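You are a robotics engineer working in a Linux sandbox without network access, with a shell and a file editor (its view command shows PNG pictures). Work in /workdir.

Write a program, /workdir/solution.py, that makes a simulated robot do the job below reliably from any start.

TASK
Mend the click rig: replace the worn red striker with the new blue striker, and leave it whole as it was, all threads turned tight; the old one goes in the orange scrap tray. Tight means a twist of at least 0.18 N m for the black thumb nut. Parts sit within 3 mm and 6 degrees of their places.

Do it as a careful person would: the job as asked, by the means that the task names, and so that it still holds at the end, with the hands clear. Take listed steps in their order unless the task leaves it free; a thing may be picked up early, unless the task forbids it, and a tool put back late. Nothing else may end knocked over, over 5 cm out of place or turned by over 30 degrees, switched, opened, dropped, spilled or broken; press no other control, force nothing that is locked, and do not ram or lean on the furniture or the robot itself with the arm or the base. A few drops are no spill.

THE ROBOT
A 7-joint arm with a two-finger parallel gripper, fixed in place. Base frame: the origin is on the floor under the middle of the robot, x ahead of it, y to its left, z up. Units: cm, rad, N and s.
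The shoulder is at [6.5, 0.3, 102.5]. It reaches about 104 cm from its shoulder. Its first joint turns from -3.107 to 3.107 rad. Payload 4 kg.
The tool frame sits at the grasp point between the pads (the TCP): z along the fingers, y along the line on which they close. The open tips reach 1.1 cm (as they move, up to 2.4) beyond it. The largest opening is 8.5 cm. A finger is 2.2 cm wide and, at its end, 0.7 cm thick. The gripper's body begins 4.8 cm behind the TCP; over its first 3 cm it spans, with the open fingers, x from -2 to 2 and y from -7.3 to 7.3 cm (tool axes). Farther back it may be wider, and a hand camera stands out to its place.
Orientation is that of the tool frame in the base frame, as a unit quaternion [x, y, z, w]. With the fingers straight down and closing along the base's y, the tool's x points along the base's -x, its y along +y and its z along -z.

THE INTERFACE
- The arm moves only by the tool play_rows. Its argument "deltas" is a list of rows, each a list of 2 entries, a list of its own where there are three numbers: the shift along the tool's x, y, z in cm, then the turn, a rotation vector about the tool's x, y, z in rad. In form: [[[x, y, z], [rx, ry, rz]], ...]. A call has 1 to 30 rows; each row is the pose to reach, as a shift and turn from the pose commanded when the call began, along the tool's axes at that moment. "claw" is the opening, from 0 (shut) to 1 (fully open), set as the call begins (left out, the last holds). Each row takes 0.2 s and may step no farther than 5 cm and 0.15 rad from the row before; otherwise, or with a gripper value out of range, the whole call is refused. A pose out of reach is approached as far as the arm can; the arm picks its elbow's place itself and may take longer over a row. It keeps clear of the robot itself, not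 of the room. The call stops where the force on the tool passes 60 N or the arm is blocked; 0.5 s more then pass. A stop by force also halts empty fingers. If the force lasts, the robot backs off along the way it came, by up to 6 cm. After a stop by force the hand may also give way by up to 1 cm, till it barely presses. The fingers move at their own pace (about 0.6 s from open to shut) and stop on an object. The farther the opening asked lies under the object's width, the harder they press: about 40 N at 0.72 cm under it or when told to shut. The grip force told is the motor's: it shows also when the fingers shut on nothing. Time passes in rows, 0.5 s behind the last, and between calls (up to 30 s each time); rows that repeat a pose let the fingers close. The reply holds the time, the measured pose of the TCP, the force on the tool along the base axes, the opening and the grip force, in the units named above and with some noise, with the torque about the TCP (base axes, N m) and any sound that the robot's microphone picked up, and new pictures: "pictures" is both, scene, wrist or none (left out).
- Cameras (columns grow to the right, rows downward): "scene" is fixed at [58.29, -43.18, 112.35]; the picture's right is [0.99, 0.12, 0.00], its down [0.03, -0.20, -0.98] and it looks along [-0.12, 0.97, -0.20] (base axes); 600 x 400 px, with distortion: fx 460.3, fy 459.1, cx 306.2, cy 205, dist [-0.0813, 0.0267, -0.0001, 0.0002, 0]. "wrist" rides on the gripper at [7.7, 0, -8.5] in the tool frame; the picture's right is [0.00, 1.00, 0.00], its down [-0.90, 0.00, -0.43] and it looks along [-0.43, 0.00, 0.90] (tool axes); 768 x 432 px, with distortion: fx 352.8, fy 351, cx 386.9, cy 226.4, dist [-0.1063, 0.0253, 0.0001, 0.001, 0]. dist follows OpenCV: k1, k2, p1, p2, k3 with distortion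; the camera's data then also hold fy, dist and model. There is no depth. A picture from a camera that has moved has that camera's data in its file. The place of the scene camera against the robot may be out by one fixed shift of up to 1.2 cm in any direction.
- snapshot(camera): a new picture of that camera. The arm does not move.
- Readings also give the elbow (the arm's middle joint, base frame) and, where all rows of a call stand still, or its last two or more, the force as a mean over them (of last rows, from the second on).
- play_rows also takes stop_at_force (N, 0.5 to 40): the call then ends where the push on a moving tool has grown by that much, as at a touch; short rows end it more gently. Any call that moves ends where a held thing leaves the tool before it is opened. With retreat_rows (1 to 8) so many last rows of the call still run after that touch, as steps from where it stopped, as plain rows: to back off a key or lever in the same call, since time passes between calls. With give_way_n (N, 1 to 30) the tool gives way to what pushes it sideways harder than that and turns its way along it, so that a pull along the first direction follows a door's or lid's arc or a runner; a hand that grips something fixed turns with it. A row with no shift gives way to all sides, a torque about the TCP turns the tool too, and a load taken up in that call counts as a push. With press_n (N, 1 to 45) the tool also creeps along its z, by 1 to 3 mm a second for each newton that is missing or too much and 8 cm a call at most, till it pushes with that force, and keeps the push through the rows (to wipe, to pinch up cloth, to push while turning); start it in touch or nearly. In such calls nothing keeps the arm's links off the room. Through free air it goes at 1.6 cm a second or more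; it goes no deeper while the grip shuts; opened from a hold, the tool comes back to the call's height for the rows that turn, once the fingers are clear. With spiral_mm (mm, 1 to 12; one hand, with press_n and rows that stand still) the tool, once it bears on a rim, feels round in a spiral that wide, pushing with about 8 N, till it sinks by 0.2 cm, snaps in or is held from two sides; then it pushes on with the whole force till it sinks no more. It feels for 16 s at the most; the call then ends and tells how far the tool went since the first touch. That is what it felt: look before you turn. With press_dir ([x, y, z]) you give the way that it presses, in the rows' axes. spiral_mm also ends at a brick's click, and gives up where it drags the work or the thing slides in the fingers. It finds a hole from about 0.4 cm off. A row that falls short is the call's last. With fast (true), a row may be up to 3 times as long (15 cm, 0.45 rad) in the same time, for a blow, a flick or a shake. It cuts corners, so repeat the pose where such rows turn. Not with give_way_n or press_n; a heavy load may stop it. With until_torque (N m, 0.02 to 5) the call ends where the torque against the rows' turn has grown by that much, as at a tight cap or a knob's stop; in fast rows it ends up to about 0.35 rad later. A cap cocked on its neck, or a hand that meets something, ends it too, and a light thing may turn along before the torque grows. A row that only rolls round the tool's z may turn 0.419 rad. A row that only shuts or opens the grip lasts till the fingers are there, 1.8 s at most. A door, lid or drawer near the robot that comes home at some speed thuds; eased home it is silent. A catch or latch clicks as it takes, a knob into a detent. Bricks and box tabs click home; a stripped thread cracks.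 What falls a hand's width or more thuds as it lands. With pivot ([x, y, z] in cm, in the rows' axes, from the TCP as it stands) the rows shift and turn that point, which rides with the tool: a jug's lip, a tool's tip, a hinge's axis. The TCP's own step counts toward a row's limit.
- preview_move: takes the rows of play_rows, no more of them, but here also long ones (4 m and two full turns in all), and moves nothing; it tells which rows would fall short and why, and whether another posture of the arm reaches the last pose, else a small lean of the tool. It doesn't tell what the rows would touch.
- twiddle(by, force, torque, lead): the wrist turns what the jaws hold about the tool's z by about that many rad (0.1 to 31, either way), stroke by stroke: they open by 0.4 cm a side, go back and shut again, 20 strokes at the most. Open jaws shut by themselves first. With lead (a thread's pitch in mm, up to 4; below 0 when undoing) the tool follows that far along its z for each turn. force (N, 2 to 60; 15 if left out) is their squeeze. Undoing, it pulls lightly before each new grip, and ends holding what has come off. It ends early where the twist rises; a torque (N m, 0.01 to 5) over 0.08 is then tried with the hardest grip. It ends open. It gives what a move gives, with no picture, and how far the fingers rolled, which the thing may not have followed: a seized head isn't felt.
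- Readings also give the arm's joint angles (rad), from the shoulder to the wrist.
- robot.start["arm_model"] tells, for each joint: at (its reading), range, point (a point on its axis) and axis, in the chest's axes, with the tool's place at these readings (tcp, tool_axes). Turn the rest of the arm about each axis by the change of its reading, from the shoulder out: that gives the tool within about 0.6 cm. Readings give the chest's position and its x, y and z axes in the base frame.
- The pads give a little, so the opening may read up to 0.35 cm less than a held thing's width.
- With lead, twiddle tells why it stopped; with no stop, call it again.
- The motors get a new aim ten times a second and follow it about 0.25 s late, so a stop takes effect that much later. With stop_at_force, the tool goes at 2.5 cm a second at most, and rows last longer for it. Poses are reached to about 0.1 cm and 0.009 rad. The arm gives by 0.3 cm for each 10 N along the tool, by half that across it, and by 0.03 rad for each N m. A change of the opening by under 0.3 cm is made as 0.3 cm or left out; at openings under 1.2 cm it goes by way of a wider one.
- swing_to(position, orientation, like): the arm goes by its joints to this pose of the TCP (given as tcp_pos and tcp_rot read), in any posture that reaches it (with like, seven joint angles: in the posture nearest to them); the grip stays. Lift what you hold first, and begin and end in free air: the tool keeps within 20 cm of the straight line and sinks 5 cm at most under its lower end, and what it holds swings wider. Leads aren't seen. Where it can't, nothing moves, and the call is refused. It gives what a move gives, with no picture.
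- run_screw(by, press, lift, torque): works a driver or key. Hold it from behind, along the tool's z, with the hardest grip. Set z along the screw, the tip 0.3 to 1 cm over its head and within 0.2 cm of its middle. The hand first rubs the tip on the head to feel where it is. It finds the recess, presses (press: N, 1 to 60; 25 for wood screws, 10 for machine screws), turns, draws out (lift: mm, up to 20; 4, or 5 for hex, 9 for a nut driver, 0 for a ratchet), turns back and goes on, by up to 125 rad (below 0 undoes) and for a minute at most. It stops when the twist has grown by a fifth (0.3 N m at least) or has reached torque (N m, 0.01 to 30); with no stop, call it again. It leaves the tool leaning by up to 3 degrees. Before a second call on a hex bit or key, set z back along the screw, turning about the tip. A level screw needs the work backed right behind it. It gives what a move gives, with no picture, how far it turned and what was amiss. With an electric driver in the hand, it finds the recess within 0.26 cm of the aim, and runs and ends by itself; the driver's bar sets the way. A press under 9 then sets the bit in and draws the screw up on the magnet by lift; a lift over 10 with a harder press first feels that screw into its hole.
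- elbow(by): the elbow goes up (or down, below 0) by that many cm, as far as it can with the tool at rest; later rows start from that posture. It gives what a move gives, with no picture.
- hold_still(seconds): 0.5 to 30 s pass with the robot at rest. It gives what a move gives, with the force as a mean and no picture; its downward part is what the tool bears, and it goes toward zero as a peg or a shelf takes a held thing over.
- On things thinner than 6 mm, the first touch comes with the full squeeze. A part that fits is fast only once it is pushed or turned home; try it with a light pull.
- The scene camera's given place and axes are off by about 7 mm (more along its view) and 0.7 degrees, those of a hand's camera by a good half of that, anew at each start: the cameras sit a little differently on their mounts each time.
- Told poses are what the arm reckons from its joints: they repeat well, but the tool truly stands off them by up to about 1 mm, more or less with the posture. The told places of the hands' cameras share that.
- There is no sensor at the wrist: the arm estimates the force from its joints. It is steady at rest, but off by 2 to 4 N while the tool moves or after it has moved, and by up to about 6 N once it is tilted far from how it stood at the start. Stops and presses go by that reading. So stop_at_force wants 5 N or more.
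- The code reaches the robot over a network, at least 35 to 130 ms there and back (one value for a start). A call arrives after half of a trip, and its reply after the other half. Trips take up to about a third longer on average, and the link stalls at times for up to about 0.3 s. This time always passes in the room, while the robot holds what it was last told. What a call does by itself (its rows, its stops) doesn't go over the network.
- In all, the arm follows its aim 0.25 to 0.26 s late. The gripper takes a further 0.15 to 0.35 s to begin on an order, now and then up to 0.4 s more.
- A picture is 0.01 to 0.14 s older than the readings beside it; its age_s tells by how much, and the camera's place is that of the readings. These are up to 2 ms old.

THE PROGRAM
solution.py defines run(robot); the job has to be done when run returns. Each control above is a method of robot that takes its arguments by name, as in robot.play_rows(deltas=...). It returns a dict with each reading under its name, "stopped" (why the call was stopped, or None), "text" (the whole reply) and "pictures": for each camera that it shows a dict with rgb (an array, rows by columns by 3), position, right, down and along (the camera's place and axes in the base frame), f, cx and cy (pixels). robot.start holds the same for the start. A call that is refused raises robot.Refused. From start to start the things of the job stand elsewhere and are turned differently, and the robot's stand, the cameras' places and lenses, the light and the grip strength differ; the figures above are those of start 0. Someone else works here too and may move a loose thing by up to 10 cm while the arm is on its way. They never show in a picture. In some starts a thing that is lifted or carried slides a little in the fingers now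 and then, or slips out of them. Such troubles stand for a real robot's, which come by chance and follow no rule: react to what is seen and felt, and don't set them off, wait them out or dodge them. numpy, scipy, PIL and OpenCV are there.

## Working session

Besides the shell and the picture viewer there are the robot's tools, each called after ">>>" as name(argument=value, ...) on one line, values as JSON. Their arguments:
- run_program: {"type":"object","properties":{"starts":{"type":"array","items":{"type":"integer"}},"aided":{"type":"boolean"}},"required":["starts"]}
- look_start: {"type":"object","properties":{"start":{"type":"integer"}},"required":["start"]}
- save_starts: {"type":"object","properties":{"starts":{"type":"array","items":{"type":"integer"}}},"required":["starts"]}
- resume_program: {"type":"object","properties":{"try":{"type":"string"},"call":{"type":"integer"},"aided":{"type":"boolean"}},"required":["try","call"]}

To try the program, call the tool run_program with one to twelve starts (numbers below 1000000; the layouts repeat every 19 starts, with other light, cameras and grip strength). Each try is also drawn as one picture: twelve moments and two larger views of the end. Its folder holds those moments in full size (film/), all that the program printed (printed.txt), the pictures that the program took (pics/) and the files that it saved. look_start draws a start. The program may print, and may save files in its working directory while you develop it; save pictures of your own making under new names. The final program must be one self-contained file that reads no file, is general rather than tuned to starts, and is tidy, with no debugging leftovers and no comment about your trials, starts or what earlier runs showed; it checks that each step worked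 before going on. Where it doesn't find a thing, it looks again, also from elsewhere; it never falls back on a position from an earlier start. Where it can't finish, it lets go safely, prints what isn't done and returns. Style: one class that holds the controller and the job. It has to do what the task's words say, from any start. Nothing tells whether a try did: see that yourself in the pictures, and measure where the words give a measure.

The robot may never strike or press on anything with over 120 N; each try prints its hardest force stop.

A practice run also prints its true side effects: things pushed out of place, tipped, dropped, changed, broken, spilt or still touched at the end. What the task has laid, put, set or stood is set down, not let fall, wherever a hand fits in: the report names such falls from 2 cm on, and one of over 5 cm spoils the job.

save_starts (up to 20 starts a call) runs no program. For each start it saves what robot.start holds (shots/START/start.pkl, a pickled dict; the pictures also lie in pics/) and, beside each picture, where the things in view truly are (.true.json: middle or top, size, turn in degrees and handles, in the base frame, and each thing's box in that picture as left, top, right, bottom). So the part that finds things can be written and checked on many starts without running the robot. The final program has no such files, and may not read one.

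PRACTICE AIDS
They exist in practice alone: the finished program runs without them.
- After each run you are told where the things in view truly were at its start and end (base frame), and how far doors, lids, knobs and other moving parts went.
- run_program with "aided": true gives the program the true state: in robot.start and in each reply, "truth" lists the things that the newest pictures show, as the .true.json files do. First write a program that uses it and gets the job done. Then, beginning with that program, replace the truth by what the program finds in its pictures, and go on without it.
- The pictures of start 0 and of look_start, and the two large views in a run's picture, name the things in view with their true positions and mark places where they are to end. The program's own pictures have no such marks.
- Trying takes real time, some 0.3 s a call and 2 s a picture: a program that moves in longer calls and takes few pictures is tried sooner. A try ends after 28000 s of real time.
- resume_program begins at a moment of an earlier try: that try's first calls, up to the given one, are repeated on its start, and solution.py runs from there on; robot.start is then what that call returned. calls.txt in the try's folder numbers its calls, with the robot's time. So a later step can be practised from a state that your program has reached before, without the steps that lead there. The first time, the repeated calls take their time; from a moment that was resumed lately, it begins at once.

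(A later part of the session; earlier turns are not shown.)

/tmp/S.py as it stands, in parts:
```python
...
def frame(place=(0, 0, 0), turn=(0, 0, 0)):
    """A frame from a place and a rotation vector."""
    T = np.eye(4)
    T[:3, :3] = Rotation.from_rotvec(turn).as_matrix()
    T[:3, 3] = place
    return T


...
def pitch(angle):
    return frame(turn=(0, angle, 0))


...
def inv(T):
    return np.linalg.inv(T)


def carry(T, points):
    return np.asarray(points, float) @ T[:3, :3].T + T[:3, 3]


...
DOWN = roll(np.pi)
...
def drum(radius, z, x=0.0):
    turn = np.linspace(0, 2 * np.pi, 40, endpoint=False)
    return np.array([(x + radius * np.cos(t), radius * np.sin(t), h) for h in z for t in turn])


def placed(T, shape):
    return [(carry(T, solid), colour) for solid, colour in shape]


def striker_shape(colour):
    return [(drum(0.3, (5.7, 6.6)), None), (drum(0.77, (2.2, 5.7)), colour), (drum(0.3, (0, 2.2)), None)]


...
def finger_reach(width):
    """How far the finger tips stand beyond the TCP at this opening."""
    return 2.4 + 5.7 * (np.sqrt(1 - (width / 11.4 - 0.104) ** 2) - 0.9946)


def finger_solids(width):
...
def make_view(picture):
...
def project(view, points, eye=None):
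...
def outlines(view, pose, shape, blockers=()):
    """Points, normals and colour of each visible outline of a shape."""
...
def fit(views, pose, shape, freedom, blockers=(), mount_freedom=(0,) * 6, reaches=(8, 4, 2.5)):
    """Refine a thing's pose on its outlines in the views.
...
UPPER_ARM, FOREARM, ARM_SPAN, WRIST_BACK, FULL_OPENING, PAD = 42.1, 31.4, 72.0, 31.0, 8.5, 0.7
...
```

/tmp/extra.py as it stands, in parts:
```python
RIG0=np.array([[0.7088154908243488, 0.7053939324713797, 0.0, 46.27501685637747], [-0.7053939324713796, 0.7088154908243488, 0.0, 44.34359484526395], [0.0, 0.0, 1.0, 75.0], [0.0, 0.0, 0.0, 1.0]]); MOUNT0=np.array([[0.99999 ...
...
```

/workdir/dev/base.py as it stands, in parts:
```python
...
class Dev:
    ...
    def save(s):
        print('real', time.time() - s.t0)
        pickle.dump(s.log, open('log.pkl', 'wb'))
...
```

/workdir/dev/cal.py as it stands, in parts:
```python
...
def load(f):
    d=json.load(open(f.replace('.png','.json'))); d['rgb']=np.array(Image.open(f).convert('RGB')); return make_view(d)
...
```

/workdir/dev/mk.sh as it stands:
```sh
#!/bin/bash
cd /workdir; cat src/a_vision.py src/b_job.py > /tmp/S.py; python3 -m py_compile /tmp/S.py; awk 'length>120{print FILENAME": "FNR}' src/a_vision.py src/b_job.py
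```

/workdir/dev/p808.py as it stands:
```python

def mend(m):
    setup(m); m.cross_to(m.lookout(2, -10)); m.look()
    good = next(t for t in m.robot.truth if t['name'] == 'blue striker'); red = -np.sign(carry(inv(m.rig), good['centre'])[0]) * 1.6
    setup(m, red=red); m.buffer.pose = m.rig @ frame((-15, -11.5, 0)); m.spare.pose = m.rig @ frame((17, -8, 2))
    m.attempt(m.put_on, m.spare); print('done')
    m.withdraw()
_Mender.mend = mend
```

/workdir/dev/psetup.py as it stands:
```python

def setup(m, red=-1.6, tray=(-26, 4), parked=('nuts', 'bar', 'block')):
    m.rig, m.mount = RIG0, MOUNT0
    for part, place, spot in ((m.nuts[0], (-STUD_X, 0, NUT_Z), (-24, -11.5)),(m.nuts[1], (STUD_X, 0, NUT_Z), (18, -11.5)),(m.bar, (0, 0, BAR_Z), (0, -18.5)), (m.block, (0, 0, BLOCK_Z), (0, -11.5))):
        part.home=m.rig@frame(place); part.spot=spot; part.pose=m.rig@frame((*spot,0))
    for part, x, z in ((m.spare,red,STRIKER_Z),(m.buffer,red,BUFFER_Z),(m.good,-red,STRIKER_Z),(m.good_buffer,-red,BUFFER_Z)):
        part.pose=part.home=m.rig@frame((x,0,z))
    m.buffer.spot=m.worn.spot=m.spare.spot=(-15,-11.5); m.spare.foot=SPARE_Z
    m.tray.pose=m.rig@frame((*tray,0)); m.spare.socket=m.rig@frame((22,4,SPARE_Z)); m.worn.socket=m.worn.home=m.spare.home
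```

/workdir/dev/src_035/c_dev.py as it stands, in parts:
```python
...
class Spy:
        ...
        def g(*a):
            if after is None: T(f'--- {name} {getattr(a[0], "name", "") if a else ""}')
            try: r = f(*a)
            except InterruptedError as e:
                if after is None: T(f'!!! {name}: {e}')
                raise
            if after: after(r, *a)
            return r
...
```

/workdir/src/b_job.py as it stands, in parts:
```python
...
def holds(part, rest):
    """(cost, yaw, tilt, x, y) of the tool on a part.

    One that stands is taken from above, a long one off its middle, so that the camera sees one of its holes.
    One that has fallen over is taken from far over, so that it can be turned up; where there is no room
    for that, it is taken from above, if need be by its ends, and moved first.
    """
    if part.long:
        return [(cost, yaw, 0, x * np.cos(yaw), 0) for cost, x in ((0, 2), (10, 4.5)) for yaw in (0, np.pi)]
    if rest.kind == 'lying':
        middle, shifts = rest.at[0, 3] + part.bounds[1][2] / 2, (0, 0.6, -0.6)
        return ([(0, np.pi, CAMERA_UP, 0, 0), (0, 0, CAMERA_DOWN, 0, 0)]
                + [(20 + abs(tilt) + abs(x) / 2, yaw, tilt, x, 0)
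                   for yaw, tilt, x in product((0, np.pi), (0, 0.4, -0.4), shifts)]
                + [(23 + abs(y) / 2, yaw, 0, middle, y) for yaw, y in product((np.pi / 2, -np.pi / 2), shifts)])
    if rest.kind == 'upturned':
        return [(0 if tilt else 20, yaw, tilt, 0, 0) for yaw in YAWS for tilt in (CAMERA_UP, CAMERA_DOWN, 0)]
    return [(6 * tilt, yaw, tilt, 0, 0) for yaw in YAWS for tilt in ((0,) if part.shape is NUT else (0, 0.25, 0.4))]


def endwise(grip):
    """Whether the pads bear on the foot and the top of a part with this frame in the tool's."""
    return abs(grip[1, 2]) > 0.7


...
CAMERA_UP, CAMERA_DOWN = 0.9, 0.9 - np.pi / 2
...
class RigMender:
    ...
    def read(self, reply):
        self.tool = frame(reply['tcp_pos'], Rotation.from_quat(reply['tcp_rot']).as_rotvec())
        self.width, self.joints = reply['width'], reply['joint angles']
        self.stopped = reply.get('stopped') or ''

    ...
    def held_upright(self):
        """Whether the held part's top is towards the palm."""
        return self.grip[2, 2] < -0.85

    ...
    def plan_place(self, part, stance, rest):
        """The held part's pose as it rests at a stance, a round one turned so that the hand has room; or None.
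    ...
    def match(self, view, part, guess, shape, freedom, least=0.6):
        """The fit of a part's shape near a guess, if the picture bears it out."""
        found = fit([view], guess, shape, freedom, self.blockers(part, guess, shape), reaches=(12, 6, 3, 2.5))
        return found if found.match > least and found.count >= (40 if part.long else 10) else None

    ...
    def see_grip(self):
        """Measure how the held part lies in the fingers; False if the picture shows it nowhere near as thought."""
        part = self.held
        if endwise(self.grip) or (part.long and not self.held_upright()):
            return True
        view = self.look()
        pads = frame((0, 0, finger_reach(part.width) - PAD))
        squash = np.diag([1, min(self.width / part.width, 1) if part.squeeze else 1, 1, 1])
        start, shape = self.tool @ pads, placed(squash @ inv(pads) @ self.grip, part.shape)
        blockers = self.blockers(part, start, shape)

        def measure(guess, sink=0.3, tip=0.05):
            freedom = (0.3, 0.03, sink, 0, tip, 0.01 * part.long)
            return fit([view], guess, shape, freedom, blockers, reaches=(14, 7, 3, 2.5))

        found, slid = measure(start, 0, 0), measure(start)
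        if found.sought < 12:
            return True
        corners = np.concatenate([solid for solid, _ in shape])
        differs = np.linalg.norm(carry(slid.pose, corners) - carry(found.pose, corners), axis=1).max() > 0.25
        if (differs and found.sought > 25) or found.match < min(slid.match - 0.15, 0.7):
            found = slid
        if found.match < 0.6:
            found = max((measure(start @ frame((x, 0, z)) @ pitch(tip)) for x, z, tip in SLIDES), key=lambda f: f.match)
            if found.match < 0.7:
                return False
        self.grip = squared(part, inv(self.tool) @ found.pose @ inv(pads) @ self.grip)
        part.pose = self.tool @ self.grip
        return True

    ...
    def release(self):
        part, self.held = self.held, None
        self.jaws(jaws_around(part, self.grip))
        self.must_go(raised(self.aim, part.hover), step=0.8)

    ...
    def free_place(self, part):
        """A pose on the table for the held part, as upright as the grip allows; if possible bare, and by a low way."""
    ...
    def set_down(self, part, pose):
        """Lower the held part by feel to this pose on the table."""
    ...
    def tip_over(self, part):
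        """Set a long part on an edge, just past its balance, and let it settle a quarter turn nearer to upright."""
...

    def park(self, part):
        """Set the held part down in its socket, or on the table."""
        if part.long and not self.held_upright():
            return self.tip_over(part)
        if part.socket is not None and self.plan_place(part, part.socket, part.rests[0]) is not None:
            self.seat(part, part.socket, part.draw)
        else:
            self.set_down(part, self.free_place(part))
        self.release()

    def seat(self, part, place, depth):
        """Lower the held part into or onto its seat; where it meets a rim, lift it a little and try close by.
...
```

```bash
cd /workdir && cut -c1-170 runs/039_start808/trace.txt | grep -v '^      fit' | grep -v 'hold_\|preview' | head -110
```

```text
[1] swing t=701.1 [ 1.95 -9.97 24.02] y0.1 w=3.39 Fz=-0.1  
[2] snap wrist
=== step 0 put_on new striker call 2
--- find new striker
[3] swing t=703.1 [18.99 -8.08 24.  ] y-0.1 w=3.39 Fz=-0.5  
[5] snap wrist
    sight new striker lying [ 15.06 -12.25  -0.  ] y-106.7 up0.000 err [-0.08  0.07 -0.03] tilt 90
--- pick new striker
[6] play_ t=706.6 [18.99 -8.03 24.04] y0.1 w=8.39 Fz=-0.7 claw=0.99 
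[7] swing t=708.3 [ 15.32 -11.29  22.77] y-16.7 w=8.39 Fz=0.0  
[8] play_ t=710.6 [ 15.33 -11.31   6.85] y-16.7 w=8.39 Fz=0.3  
[9] snap wrist
    sight new striker lying [ 15.12 -12.16   0.  ] y-106.2 up0.000 err [-0.04  0.16 -0.03] tilt 90
[10] play_ t=712.7 [ 15.37 -11.22   6.04] y-16.2 w=8.39 Fz=1.2  
[11] play_ t=715.9 [ 15.38 -11.19   1.94] y-16.2 w=8.39 Fz=1.5 stop_at_force=10.00 
[12] play_ t=717.8 [ 15.39 -11.15   1.98] y-16.2 w=6.59 Fz=3.1 claw=0.00 
[13] play_ t=719.1 [ 15.41 -11.12   2.93] y-16.2 w=6.59 Fz=-1.4 stop_at_force=20.00 
--- park new striker
[17] play_ t=720.9 [ 15.41 -11.19   5.41] y-16.2 w=6.59 Fz=-1.1  
[18] play_ t=723.1 [ 18.86 -17.98   5.42] y-60.1 w=6.59 Fz=-0.9  
    grip True [ 0.02 -3.29  1.17] p109.6 err [ 3.43 -6.64  3.45] tilt 90
[19] play_ t=724.7 [ 18.83 -18.01   3.45] y-60.0 w=6.59 Fz=0.0 stop_at_force=10.00 
[20] play_ t=727.2 [ 18.82 -17.93   1.97] y-59.9 w=6.59 Fz=0.9 stop_at_force=6.00 stopped in row 10 TOUCH
--- release 
[21] play_ t=728.4 [ 18.82 -17.93   1.97] y-59.9 w=8.42 Fz=0.4 claw=0.99 
[22] play_ t=730.5 [ 18.86 -17.92   6.97] y-59.9 w=8.42 Fz=-1.0  
--- find new striker
[23] play_ t=732.3 [ 18.86 -17.98  22.71] y-59.9 w=8.42 Fz=-0.4  
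[24] swing t=736.0 [ 23.73 -16.38  24.  ] y0.1 w=8.42 Fz=-0.5  
[26] snap wrist
    sight new striker lying [ 17.96 -18.45   0.  ] y-150.3 up0.000 err [-0.06  0.14 -0.03] tilt 90
--- pick new striker
[27] play_ t=739.7 [ 23.71 -16.38  24.01] y0.1 w=3.39 Fz=-0.5 claw=0.40 
[28] swing t=747.4 [ 17.01 -18.98  22.73] y-150.6 w=3.39 Fz=1.0  
[29] play_ t=749.7 [ 17.   -18.96   7.68] y-150.0 w=3.39 Fz=3.4  
[30] snap wrist
    sight new striker lying [ 18.19 -18.3    0.  ] y-150.5 up0.000 err [ 0.18  0.28 -0.03] tilt 90
[31] play_ t=752.7 [ 17.27 -18.85   6.97] y-150.7 w=3.39 Fz=3.5  
[32] play_ t=755.9 [ 17.23 -18.79   2.7 ] y-150.7 w=3.39 Fz=3.2 stop_at_force=10.00 
[33] play_ t=757.0 [ 17.24 -18.85   2.76] y-150.7 w=1.56 Fz=3.0 claw=0.00 
[34] play_ t=758.4 [ 17.26 -18.87   3.81] y-150.7 w=1.56 Fz=0.0 stop_at_force=20.00 
--- park new striker
--- seat new striker
[38] play_ t=759.8 [ 17.23 -18.82   6.22] y-150.6 w=1.56 Fz=2.3  
[39] play_ t=764.0 [23.87  3.52 10.81] y165.0 w=1.56 Fz=0.8  
[40] snap wrist
    grip True [-1.73 -0.    6.03] p-34.6 err [-0.77  0.25  0.47] tilt 0
[41] play_ t=766.3 [23.96  3.43  9.44] y165.2 w=1.56 Fz=1.3 stop_at_force=10.00 
[42] play_ t=772.0 [24.16  3.49  7.38] y164.8 w=1.56 Fz=0.4 stop_at_force=6.00 stopped in row 25 TOUCH
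[43] play_ t=774.5 [24.16  3.57  7.07] y165.1 w=1.56 Fz=0.9 stop_at_force=12.00 stopped in row 8 TOUCH
[44] snap wrist
    grip True [-1.63 -0.    6.03] p-34.6 err [-1.08  0.37  0.17] tilt 25
--- release 
[45] play_ t=775.8 [23.94  3.5   6.96] y164.9 w=3.43 Fz=0.9 claw=0.40 
[46] play_ t=778.0 [23.99  3.48 11.99] y164.9 w=3.43 Fz=-1.9  
--- find new striker
[47] play_ t=779.3 [23.57  2.96 22.57] y164.9 w=3.43 Fz=0.6  
[48] swing t=788.4 [24.06  3.76 23.96] y-0.1 w=3.43 Fz=0.3  
[50] snap wrist
    sight new striker lying [15.6   4.22  0.  ] y-157.2 up0.000 err [-0.16  0.06 -0.03] tilt 90
--- pick new striker
[51] play_ t=791.5 [24.05  3.77 23.97] y-0.1 w=3.43 Fz=0.2 claw=0.40 
[52] swing t=793.2 [15.59  4.16 22.68] y22.8 w=3.43 Fz=0.5  
[53] play_ t=795.6 [15.59  4.19  7.56] y22.7 w=3.43 Fz=-0.5  
[54] snap wrist
    sight new striker lying [15.65  4.31  0.  ] y-157.0 up0.000 err [-0.11  0.16 -0.03] tilt 90
[55] play_ t=797.8 [15.67  4.29  6.8 ] y22.7 w=3.43 Fz=-0.5  
[56] play_ t=800.9 [15.66  4.3   2.62] y22.7 w=3.43 Fz=1.9 stop_at_force=10.00 
[57] play_ t=802.2 [15.62  4.35  2.72] y23.2 w=1.6 Fz=2.5 claw=0.00 
[58] play_ t=803.6 [15.68  4.28  3.57] y23.2 w=1.6 Fz=-0.7 stop_at_force=20.00 
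--- park new striker
[62] play_ t=805.5 [15.63  4.35 10.46] y23.2 w=1.6 Fz=-0.7  
[63] play_ t=808.5 [ 24.02 -11.55   6.1 ] y29.8 w=1.6 Fz=-0.6  
[64] snap wrist
    grip False [ 4.29 -0.04  1.85] p90.0 err [-0.12  0.15 -0.05] tilt 90
[65] play_ t=810.8 [ 24.06 -11.54   4.11] y29.8 w=1.56 Fz=1.2 stop_at_force=10.00 
[66] play_ t=813.5 [ 24.06 -11.51   2.63] y29.8 w=1.56 Fz=2.3 stop_at_force=6.00 stopped in row 11 TOUCH
--- release 
[67] play_ t=814.7 [ 24.06 -11.51   2.63] y29.8 w=3.39 Fz=1.8 claw=0.40 
[68] play_ t=816.8 [ 24.06 -11.53   7.63] y29.8 w=3.39 Fz=-0.7  
--- find new striker
[69] play_ t=818.6 [ 23.96 -11.52  22.69] y29.8 w=3.39 Fz=-0.2  
[70] swing t=820.6 [29.8  -9.33 24.  ] y-0.2 w=3.39 Fz=-0.2  
[72] snap wrist
    sight new striker lying [ 24.09 -11.65   0.  ] y-149.9 up0.000 err [-0.1   0.1  -0.03] tilt 90
--- pick new striker
[73] play_ t=823.2 [29.75 -9.33 24.01] y-0.1 w=3.39 Fz=-0.2 claw=0.40 
[74] swing t=831.3 [ 23.14 -12.2   22.7 ] y-150.0 w=3.39 Fz=1.3  
[75] play_ t=833.7 [ 23.13 -12.23   7.73] y-150.0 w=3.39 Fz=3.9  
[76] snap wrist
    sight new striker lying [ 24.37 -11.51   0.  ] y-150.1 up0.000 err [ 0.18  0.24 -0.03] tilt 90
[77] play_ t=836.3 [ 23.51 -12.05   6.88] y-150.2 w=3.39 Fz=3.9  
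[78] play_ t=839.5 [ 23.39 -12.07   2.72] y-150.2 w=3.39 Fz=2.3 stop_at_force=10.00 
[79] play_ t=840.6 [ 23.35 -12.01   2.81] y-150.2 w=1.56 Fz=3.4 claw=0.00 
[80] play_ t=842.0 [ 23.45 -12.03   3.7 ] y-150.2 w=1.56 Fz=0.7 stop_at_force=20.00 
--- park new striker
--- seat new striker
[84] play_ t=843.5 [ 23.42 -12.03   6.23] y-150.2 w=1.56 Fz=0.6  
[85] play_ t=847.6 [23.84  3.52 10.85] y165.2 w=1.56 Fz=-0.5  
[86] snap wrist
    grip True [-1.84  0.02  6.17] p-35.1 err [-0.94  0.34  0.14] tilt 1
[87] play_ t=849.9 [23.99  3.47  9.67] y164.8 w=1.56 Fz=-1.2 stop_at_force=10.00 
[88] play_ t=854.5 [24.19  3.44  7.84] y164.8 w=1.56 Fz=-0.1 stop_at_force=6.00 stopped in row 21 TOUCH
[89] play_ t=856.9 [24.35  3.47  6.8 ] y164.9 w=1.56 Fz=7.1 stop_at_force=12.00 
[90] snap wrist
    grip True [-1.72  0.02  6.17] p-35.1 err [-1.02  0.4  -0.15] tilt 22
--- release 
[91] play_ t=858.8 [24.34  3.45  6.8 ] y165.1 w=3.43 Fz=-0.3 claw=0.40 
[92] play_ t=861.0 [23.98  3.53 11.19] y164.8 w=3.43 Fz=-1.2  
--- find new striker
```

```bash
cd /workdir && sed -n '/^\[39\]/,/^\[41\]/p' runs/039_start808/trace.txt; cat > dev/t17.py <<'E'
from off import *
from PIL import Image
log,_=pickle.load(open('/workdir/runs/039_start808/log.pkl','rb'))
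exec(open('cal808.txt').read())
ims=[]
for n in (30,40,44,64):
    r=log[n][2]; v=make_view(r['pictures']['wrist']); v.eye=v.told@MOUNT0
    tool=frame(log[n-1][2]['tcp_pos'],Rotation.from_quat(log[n-1][2]['tcp_rot']).as_rotvec())
    t=next(t for t in r['truth'] if 'new blue' in t['name']); print(n,t, carry(inv(tool),t['centre']))
    im=r['pictures']['wrist']['rgb'].copy()
    p=project(v,[t['centre']])[0]; cv2.circle(im,tuple(p.astype(int)),3,(255,0,255),-1)
    ims.append(im)
Image.fromarray(np.vstack([np.hstack(ims[:2]),np.hstack(ims[2:])])).save('/workdir/v/m1.png')
E
cd dev && python3 t17.py
```

```text
[39] play_ t=764.0 [23.87  3.52 10.81] y165.0 w=1.56 Fz=0.8  
[40] snap wrist
      fit m0.44 n8
      fit m0.53 n10
      fit m0.48 n10
      fit m0.54 n13
      fit m0.31 n5
      fit m0.54 n13
      fit m0.05 n1
      fit m0.82 n18
      fit m0.41 n7
    grip True [-1.73 -0.    6.03] p-34.6 err [-0.77  0.25  0.47] tilt 0
[41] play_ t=766.3 [23.96  3.43  9.44] y165.2 w=1.56 Fz=1.3 stop_at_force=10.00 
30 {'name': 'new blue striker', 'centre': [46.9, 18.2, 75.8], 'size': [1.6, 1.6, 6.6], 'yaw': -105.0, 'tilt': 90, 'foot_top_z': [74.9, 76.7]} [ 2.64 -0.16  6.68]
40 {'name': 'new blue striker', 'centre': [64.7, 31.6, 83.4], 'size': [1.6, 1.6, 6.6], 'yaw': -141.0, 'tilt': 0, 'foot_top_z': [80.1, 86.7]} [-0.73 -0.05  2.97]
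44 {'name': 'new blue striker', 'centre': [65.4, 30.6, 79.3], 'size': [1.6, 1.6, 6.6], 'yaw': -141.0, 'tilt': 25, 'foot_top_z': [75.9, 82.7]} [-0.79 -0.08  2.81]
64 {'name': 'new blue striker', 'centre': [56.1, 18.8, 79.3], 'size': [1.6, 1.6, 6.6], 'yaw': 76.0, 'tilt': 90, 'foot_top_z': [78.3, 80.3]} [1.02 0.15 1.8 ]
```

View /workdir/v/m1.png

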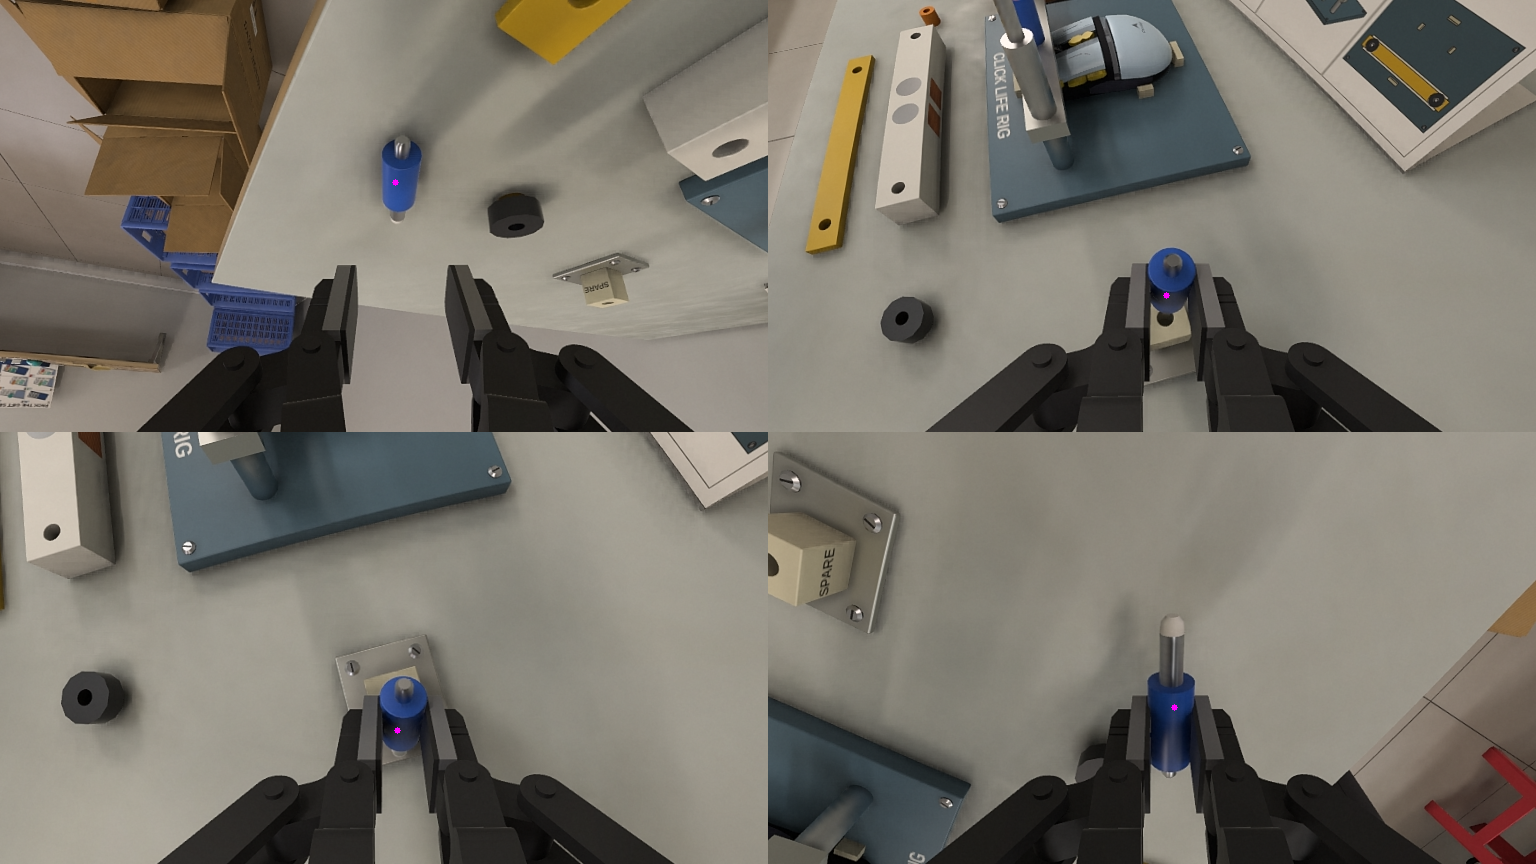

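```bash
cd /workdir && cat > dev/g1.py <<'E'
from off import *
import re,os
out=[]
for f in sorted(glob.glob('/workdir/runs/0*/trace.txt')):
    d=os.path.dirname(f)
    if int(d.split('/')[-1][:3])<15 or not os.path.exists(d+'/log.pkl'): continue
    L=open(f).read().split('\n'); name=None; snap=None; items=[]
    for l in L:
        m=re.match(r'--- (?:pick|seat|park) (.*)',l)
        if m: name=m[1]
        m=re.match(r'\[(\d+)\] snap',l)
        if m: snap=int(m[1])
        m=re.match(r'\s+grip (\w+) \[(.*?)\] p(\S+) err \[(.*?)\] tilt (\S+)',l)
        if m and snap: items.append((name,snap,m[1],np.array(m[2].split(),float),float(m[3]),np.array(m[4].split(),float),m[5])); snap=None
    if not items: continue
    log,cal=pickle.load(open(d+'/log.pkl','rb'))
    if cal is None:
        n=d.split('start')[-1]
        if not os.path.exists(f'cal{n}.txt'): continue
        exec(open(f'cal{n}.txt').read()); cal=(RIG0,MOUNT0)
    for name,snap,ok,pos,p,err,tilt in items:
        r=log[snap][2]; prev=next(e[2] for e in log[snap-1::-1] if 'tcp_pos' in e[2] and e[0]!='preview_move')
        tool=frame(prev['tcp_pos'],Rotation.from_quat(prev['tcp_rot']).as_rotvec())
        out.append(dict(run=d.split('/')[-1],snap=snap,name=name,ok=ok,pos=pos,p=p,err=err,tilt=tilt,tool=tool,width=prev['width'],pic=r['pictures']['wrist'],cal=cal,truth=r['truth']))
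    del log
pickle.dump([o for o in out if 'striker' in o['name'] or abs(o['p'])>28],open('/tmp/grips.pkl','wb'))
import collections
C=collections.Counter()
for o in out:
    k=(o['name'].split()[-1],'vert' if abs(o['p'])<28 else 'lean-' if -60<o['p']<0 else 'lean+' if 0<o['p']<65 else 'lying')
    C[k+('ok' if o['ok']=='True' and np.linalg.norm(o['err'][:2])<0.35 else 'False' if o['ok']!='True' else 'bad',)]+=1
for k in sorted(C): print(k,C[k])
E
cd dev && time python3 g1.py
```

```text
Traceback (most recent call last):
  File "/workdir/dev/g1.py", line 26, in <module>
    pickle.dump([o for o in out if 'striker' in o['name'] or abs(o['p'])>28],open('/tmp/grips.pkl','wb'))
                                   ^^^^^^^^^^^^^^^^^^^^^^
TypeError: argument of type 'NoneType' is not iterable

real	0m1.405s
user	0m0.857s
sys	0m0.610s
```

```bash
cd /workdir/dev && sed -i 's/if m and snap: items/if m and snap and name: items/' g1.py && time python3 g1.py; ls ../runs/*/log.pkl | cut -d/ -f3 | tr '\n' ' '
```

```text
('bar', 'vert', 'ok') 19
('block', 'lying', 'ok') 3
('block', 'vert', 'ok') 18
('buffer', 'lean-', 'ok') 1
('buffer', 'lying', 'ok') 1
('buffer', 'vert', 'ok') 50
('nut', 'lying', 'False') 2
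('nut', 'vert', 'ok') 18
('striker', 'lean+', 'ok') 4
('striker', 'lean-', 'bad') 28
('striker', 'lean-', 'ok') 1
('striker', 'lying', 'False') 1
('striker', 'lying', 'bad') 1
('striker', 'lying', 'ok') 3
('striker', 'vert', 'ok') 9
002_start1 003_start1 004_start1 005_start1 006_start1 006_start17 006_start4 007_start1 007_start14 007_start4 008_start11 008_start2 008_start8 011_start100 011_start104 011_start105 011_start109 011_start115 011_start118 011_start122 011_start128 012_start128 013_start190 013_start192 013_start193 013_start194 013_start195 013_start196 013_start197 013_start201 013_start202 013_start206 013_start207 013_start208 014_start305 014_start312 014_start313 014_start314 014_start315 014_start317 014_start318 014_start319 014_start320 014_start321 014_start322 014_start340 015_start313 016_start313 017_start313 018_start100 018_start101 018_start102 018_start103 018_start104 018_start105 018_start106 018_start107 018_start108 018_start109 018_start110 018_start111 019_start102 020_start418 020_start419 020_start420 020_start421 020_start422 020_start423 020_start424 020_start425 020_start426 020_start427 020_start430 020_start433 022_start513 022_start516 022_start517 022_start523 022_start525 022_start527 022_start529 022_start531 037_start803 038_start803 039_start808 
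real	0m1.182s
user	0m1.005s
sys	0m0.367s
```

```bash
cd /workdir/dev && cat > g2.py <<'E'
from off import *
import S
from PIL import Image
G=[o for o in pickle.load(open('/tmp/grips.pkl','rb')) if 'striker' in o['name']]
def shape2(colour):
    return [(drum(0.3,(5.7,6.5)),'steel'),(drum(0.77,(2.2,5.7)),colour),(drum(0.33,(0.1,2.2)),'steel')]
ims=[]
for o in G:
    col='red' if 'worn' in o['name'] else 'blue'
    t=min((t for t in o['truth'] if 'striker' in t['name']),key=lambda t:np.linalg.norm(t['centre']-o['tool'][:3,3]))
    if t.get('tilt',0) not in (0,1,90): continue
    tool=o['tool']; c=carry(inv(tool),t['centre'])
    up=tool[2,:3]
    p=np.arctan2(-up[0],-up[2]) if t.get('tilt',0)<5 else np.radians(o['p'])
    grip=frame((c[0],0,c[2]))@pitch(p)@DOWN@frame((0,0,-3.3))
    v=make_view(o['pic']); v.eye=v.told@o['cal'][1]; v.hand=[carry(tool,s) for s in finger_solids(o['width'])]
    im=o['pic']['rgb'].copy(); im=cv2.resize(im[140:380,290:490],None,fx=2,fy=2,interpolation=cv2.INTER_CUBIC)
    row=[]
    for shp in (striker_shape(col),shape2(col)):
        pads=frame((0,0,finger_reach(1.6)-PAD)); start=tool@pads; shape=placed(inv(pads)@grip,shp)
        for fr in ((0.3,0.03,0,0,0,0),(0.3,0.03,0.3,0,0.05,0)):
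            f=fit([v],start,shape,fr,(),reaches=(14,7,3,2.5)); g=inv(tool)@f.pose@inv(pads)@grip
            row.append(f'm{f.match:.2f}/{f.sought} d{(g[:3,3]-grip[:3,3])[[0,2]]} p{np.degrees(np.arctan2(-g[0,2],-g[2,2])-p):.1f}')
    for pts,nrm,c_ in outlines(v,start,shape):
        for q in project(v,carry(start,pts)): cv2.circle(im,tuple(((q-(290,140))*2+0.5).round().astype(int)),1,(0,255,0) if c_=='steel' else (255,255,0),-1)
    cv2.putText(im,f"{o['run'][4:]} {o['snap']}",(3,14),0,0.5,(255,255,0))
    ims.append(im)
    print(o['run'],o['snap'],f'{np.degrees(p):.0f}',' | '.join(row))
ims=ims[:1]+ims[3:][-11:]
while len(ims)%4: ims.append(ims[0]*0)
Image.fromarray(np.vstack([np.hstack(ims[k:k+4]) for k in range(0,len(ims),4)])).save('/workdir/v/m1.png')
E
python3 g2.py
```

```text
017_start313 148 0 m0.88/16 d[ 0.05 -0.  ] p0.0 | m0.93/15 d[0.02 0.05] p-0.2 | m0.73/48 d[ 0.07 -0.  ] p0.0 | m0.75/51 d[-0.05  0.26] p1.0
017_start313 195 92 m0.45/22 d[ 0.02 -0.  ] p0.0 | m0.65/23 d[-0.01 -0.04] p1.6 | m0.50/72 d[ 0.07 -0.  ] p0.0 | m0.48/71 d[ 0.01 -0.  ] p0.8
017_start313 215 38 m0.75/16 d[-0.1  0. ] p0.0 | m0.89/18 d[-0.28  0.37] p1.1 | m0.73/62 d[-0.09  0.  ] p0.0 | m0.66/64 d[-0.42  0.44] p-2.7
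017_start313 219 38 m0.75/16 d[-0.07  0.  ] p0.0 | m0.94/18 d[-0.24  0.38] p1.5 | m0.56/62 d[-0.05 -0.  ] p0.0 | m0.56/62 d[0.02 0.08] p4.7
017_start313 244 -0 m0.88/16 d[0.09 0.  ] p-0.0 | m0.82/17 d[0.04 0.07] p-0.2 | m0.63/49 d[0.1 0. ] p-0.0 | m0.68/47 d[-0.02  0.08] p-1.1
017_start313 248 -0 m0.00/15 d[0.03 0.  ] p-0.0 | m0.00/17 d[0.05 0.05] p-0.1 | m0.14/51 d[0.15 0.  ] p-0.0 | m0.34/50 d[-0.28  0.31] p-1.4
018_start100 220 -14 m1.00/17 d[ 0.1 -0. ] p0.0 | m1.00/17 d[0.11 0.01] p0.3 | m0.51/37 d[ 0.05 -0.  ] p0.0 | m0.72/40 d[0.08 0.19] p1.9
018_start100 224 -14 m0.94/17 d[0.11 0.  ] p-0.0 | m1.00/17 d[0.06 0.1 ] p0.2 | m0.63/38 d[ 0.1 -0. ] p-0.0 | m0.70/40 d[0.05 0.24] p1.7
018_start103 214 0 m0.94/17 d[ 0. -0.] p-0.0 | m1.00/18 d[-0.06  0.07] p-0.4 | m0.60/48 d[ 0.02 -0.  ] p-0.0 | m0.70/50 d[-0.09  0.23] p0.7
018_start103 241 -0 m0.94/17 d[0.03 0.  ] p0.0 | m1.00/16 d[-0.03  0.06] p-0.5 | m0.59/49 d[ 0.04 -0.  ] p0.0 | m0.69/48 d[-0.07  0.14] p-0.4
018_start103 245 -0 m0.12/17 d[ 0.16 -0.  ] p0.0 | m0.12/16 d[0.07 0.08] p-0.1 | m0.18/50 d[0.16 0.  ] p0.0 | m0.37/49 d[-0.12  0.31] p-0.2
018_start105 176 0 m0.88/16 d[-0.07  0.  ] p-0.0 | m0.88/16 d[-0.12  0.04] p-0.7 | m0.82/44 d[-0.06  0.  ] p-0.0 | m0.82/45 d[-0.12  0.14] p0.4
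039_start808 9 110 m0.10/40 d[-0.62 -0.  ] p0.0 | m0.12/42 d[-0.51 -0.06] p-2.5 | m0.08/74 d[ 0.35 -0.  ] p0.0 | m0.11/73 d[ 0.35 -0.06] p2.8
039_start808 40 -52 m0.39/18 d[0.33 0.  ] p-0.0 | m0.50/18 d[0.32 0.08] p0.4 | m0.64/39 d[ 0.32 -0.  ] p-0.0 | m0.56/36 d[ 0.02 -0.46] p-5.8
039_start808 64 90 m0.50/24 d[-0.03  0.  ] p-0.0 | m0.61/23 d[-0.06 -0.07] p2.6 | m0.44/72 d[-0.01 -0.  ] p-0.0 | m0.57/68 d[-0.02 -0.07] p2.5
039_start808 86 -52 m0.41/17 d[0.39 0.  ] p-0.0 | m0.38/16 d[0.36 0.06] p-0.0 | m0.72/39 d[0.39 0.  ] p-0.0 | m0.74/42 d[0.5  0.27] p2.5
039_start808 110 -88 m0.69/16 d[0.13 0.  ] p0.0 | m0.88/17 d[0.   0.15] p0.1 | m0.66/53 d[0.12 0.  ] p0.0 | m0.67/51 d[-0.06  0.14] p-1.3
039_start808 133 -52 m0.44/18 d[0.15 0.  ] p-0.0 | m0.39/18 d[0.07 0.04] p-0.7 | m0.50/40 d[0.14 0.  ] p-0.0 | m0.60/42 d[0.28 0.48] p4.0
```

View /workdir/v/m1.png

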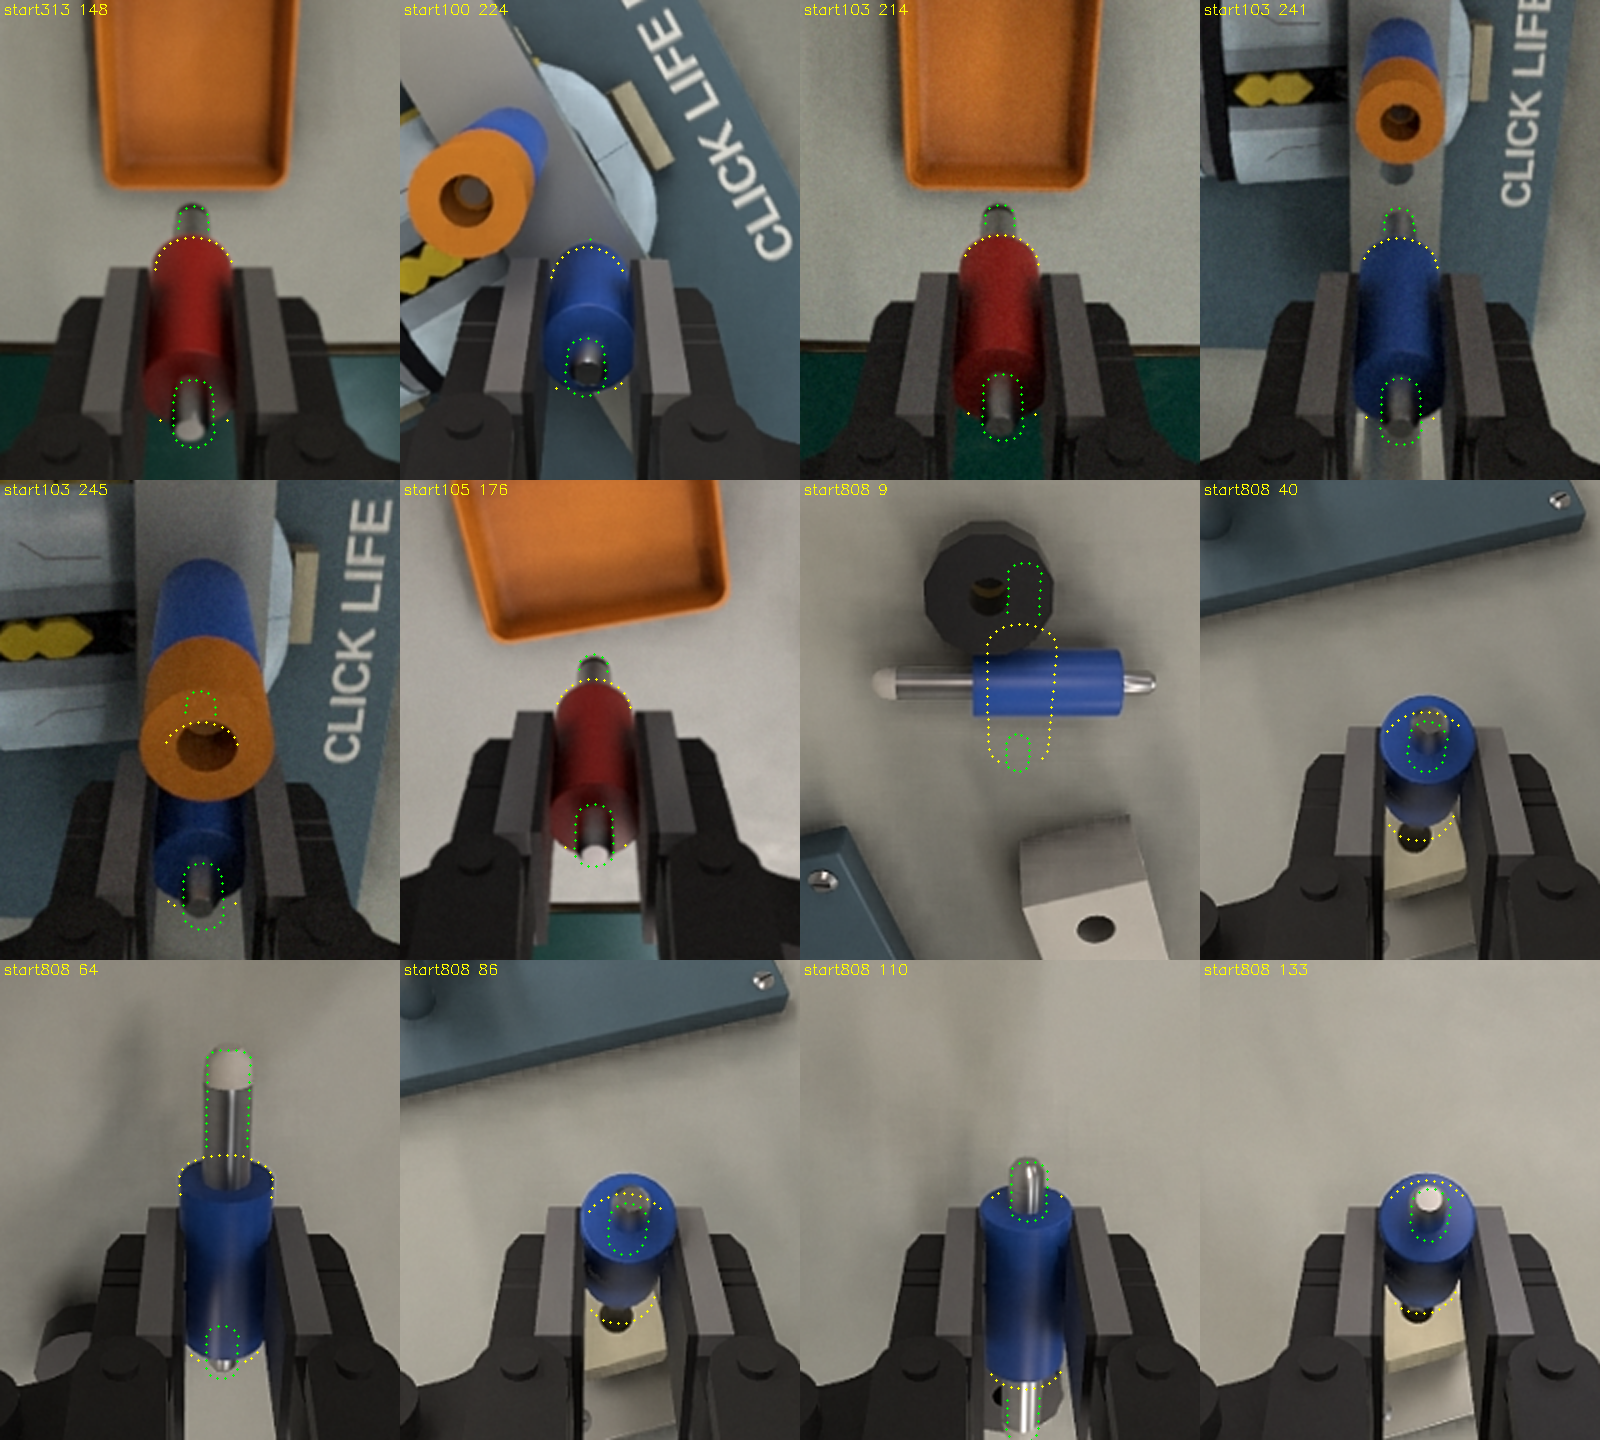

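```bash
cd /workdir && python3 - <<'E'
p='src/b_job.py'; s=open(p).read()
def rep(a,b):
    global s
    assert s.count(a)==1,a
    s=s.replace(a,b)
rep("""        \"\"\"Measure how the held part lies in the fingers; False if the picture shows it nowhere near as thought.\"\"\"
        part = self.held
        if endwise(self.grip) or (part.long and not self.held_upright()):
            return True
""","""        \"\"\"Measure how the held part lies in the fingers; False if the picture shows it nowhere near as thought.

        One that leans far from the fingers' line shows too little outline, and is taken to lie as it was gripped.
        \"\"\"
        part = self.held
        if self.grip[2, 2] > -0.72:
            return True
""")
rep("[(0, np.pi, CAMERA_UP, 0, 0), (0, 0, CAMERA_DOWN, 0, 0)]","[(0, np.pi, CAMERA_UP, 0, 0), (1, 0, CAMERA_DOWN, 0, 0)]")
rep("""    def park(self, part):
        \"\"\"Set the held part down in its socket, or on the table.\"\"\"
        if part.long and not self.held_upright():
            return self.tip_over(part)
        if part.socket is not None and self.plan_place(part, part.socket, part.rests[0]) is not None:
            self.seat(part, part.socket, part.draw)
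        else:
            self.set_down(part, self.free_place(part))
        self.release()
""","""    def enters_socket(self, part):
        try:
            self.seat(part, part.socket, part.draw)
        except InterruptedError:
            if not self.held:
                raise
            return False
        return True

    def park(self, part):
        \"\"\"Set the held part down in its socket or, failing that, on the table.\"\"\"
        if part.long and not self.held_upright():
            return self.tip_over(part)
        if part.socket is None or not self.enters_socket(part):
            self.set_down(part, self.free_place(part))
        self.release()
""")
open(p,'w').write(s)
E
dev/mk.sh; cat dev/cal808.txt dev/psetup.py dev/p808.py > /tmp/extra.py; dev/build.sh dev /tmp/extra.py
```

```text
1584 solution.py
```

>>> resume_program(try="035_start808", call=190, aided=true)

```text
start 808: the program ran to its end; ended at 1385 s after 478 calls; force stops 0; side effects: none; picture: runs/040_start808/film.png
truly, at the start (base frame, cm): new blue striker middle [64.7, 31.5, 79.0], turned -45.0 degrees; blue striker middle [47.4, 43.1, 82.4], turned -45.0 degrees; orange buffer middle [45.2, 45.3, 85.5], turned -45.0 degrees; orange buffer middle [47.4, 43.1, 85.5], turned -45.0 degrees; white coil block middle [46.3, 44.2, 87.7], turned -45.0 degrees; yellow clamp bar middle [46.3, 44.2, 89.3], turned -45.0 degrees; black thumb nut middle [40.1, 50.4, 90.4], turned -45.0 degrees; black thumb nut middle [52.5, 38.0, 90.4], turned -45.0 degrees; worn red striker middle [45.2, 45.3, 82.4], turned -45.0 degrees; orange scrap tray top [34.6, 58.5, 75.4], turned -125.0 degrees
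truly, at the end (base frame, cm): new blue striker middle [45.1, 45.3, 82.4], turned -144.0 degrees; blue striker middle [47.4, 43.1, 82.4], turned -45.0 degrees; orange buffer middle [27.5, 46.6, 75.7], turned -45.0 degrees; orange buffer middle [47.4, 43.1, 85.5], turned -45.0 degrees; white coil block middle [38.2, 36.0, 76.3], turned -45.0 degrees; yellow clamp bar middle [33.1, 31.0, 75.3], turned -45.0 degrees; black thumb nut middle [21.1, 53.0, 75.8], turned 60.0 degrees; black thumb nut middle [50.9, 23.5, 75.8], turned 14.0 degrees; worn red striker middle [33.4, 58.2, 76.2], turned -65.0 degrees; orange scrap tray top [34.6, 58.5, 75.4], turned -125.0 degrees; left mouse button middle [48.8, 44.1, 78.9], turned to -0.0 degrees (shut 0.0, open 1.0); right mouse button middle [46.2, 46.7, 78.9], turned to -0.0 degrees (shut 0.0, open 1.0); yellow speed button middle [48.7, 46.6, 79.6], slid to -0.0 (shut 0.0, open 0.1); yellow thumb button middle [50.7, 44.2, 78.4], slid to -0.0 (shut 0.0, open 0.1); frosted light guide middle [50.1, 48.0, 79.0], turned -45.0 degrees; finished mouse middle [49.4, 47.3, 78.1], turned -45.0 degrees
truly, parts that move: left mouse button turns from 0 (shut) to 1 (open) degrees: -0 at the start, -0 to -0 on the way, -0 at the end; yellow thumb button slides from 0 (shut) to 1 (open) mm: -0 at the start, -0 to -0 on the way, -0 at the end; yellow speed button slides from 0 (shut) to 1 (open) mm: -0 at the start, -0 to -0 on the way, -0 at the end; right mouse button turns from 0 (shut) to 1 (open) degrees: -0 at the start, -0 to -0 on the way, -0 at the end; scroll wheel turns from 0 (shut) to 360 (open) degrees: -0 at the start, -0 to -0 on the way, -0 at the end
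trying again: the new striker would not go on its seat
while setting down: there is no free place for the new striker
trying again: the new striker has shifted in the fingers
while setting down: there is no free place for the new striker
trying again: the new striker has shifted in the fingers
done
```

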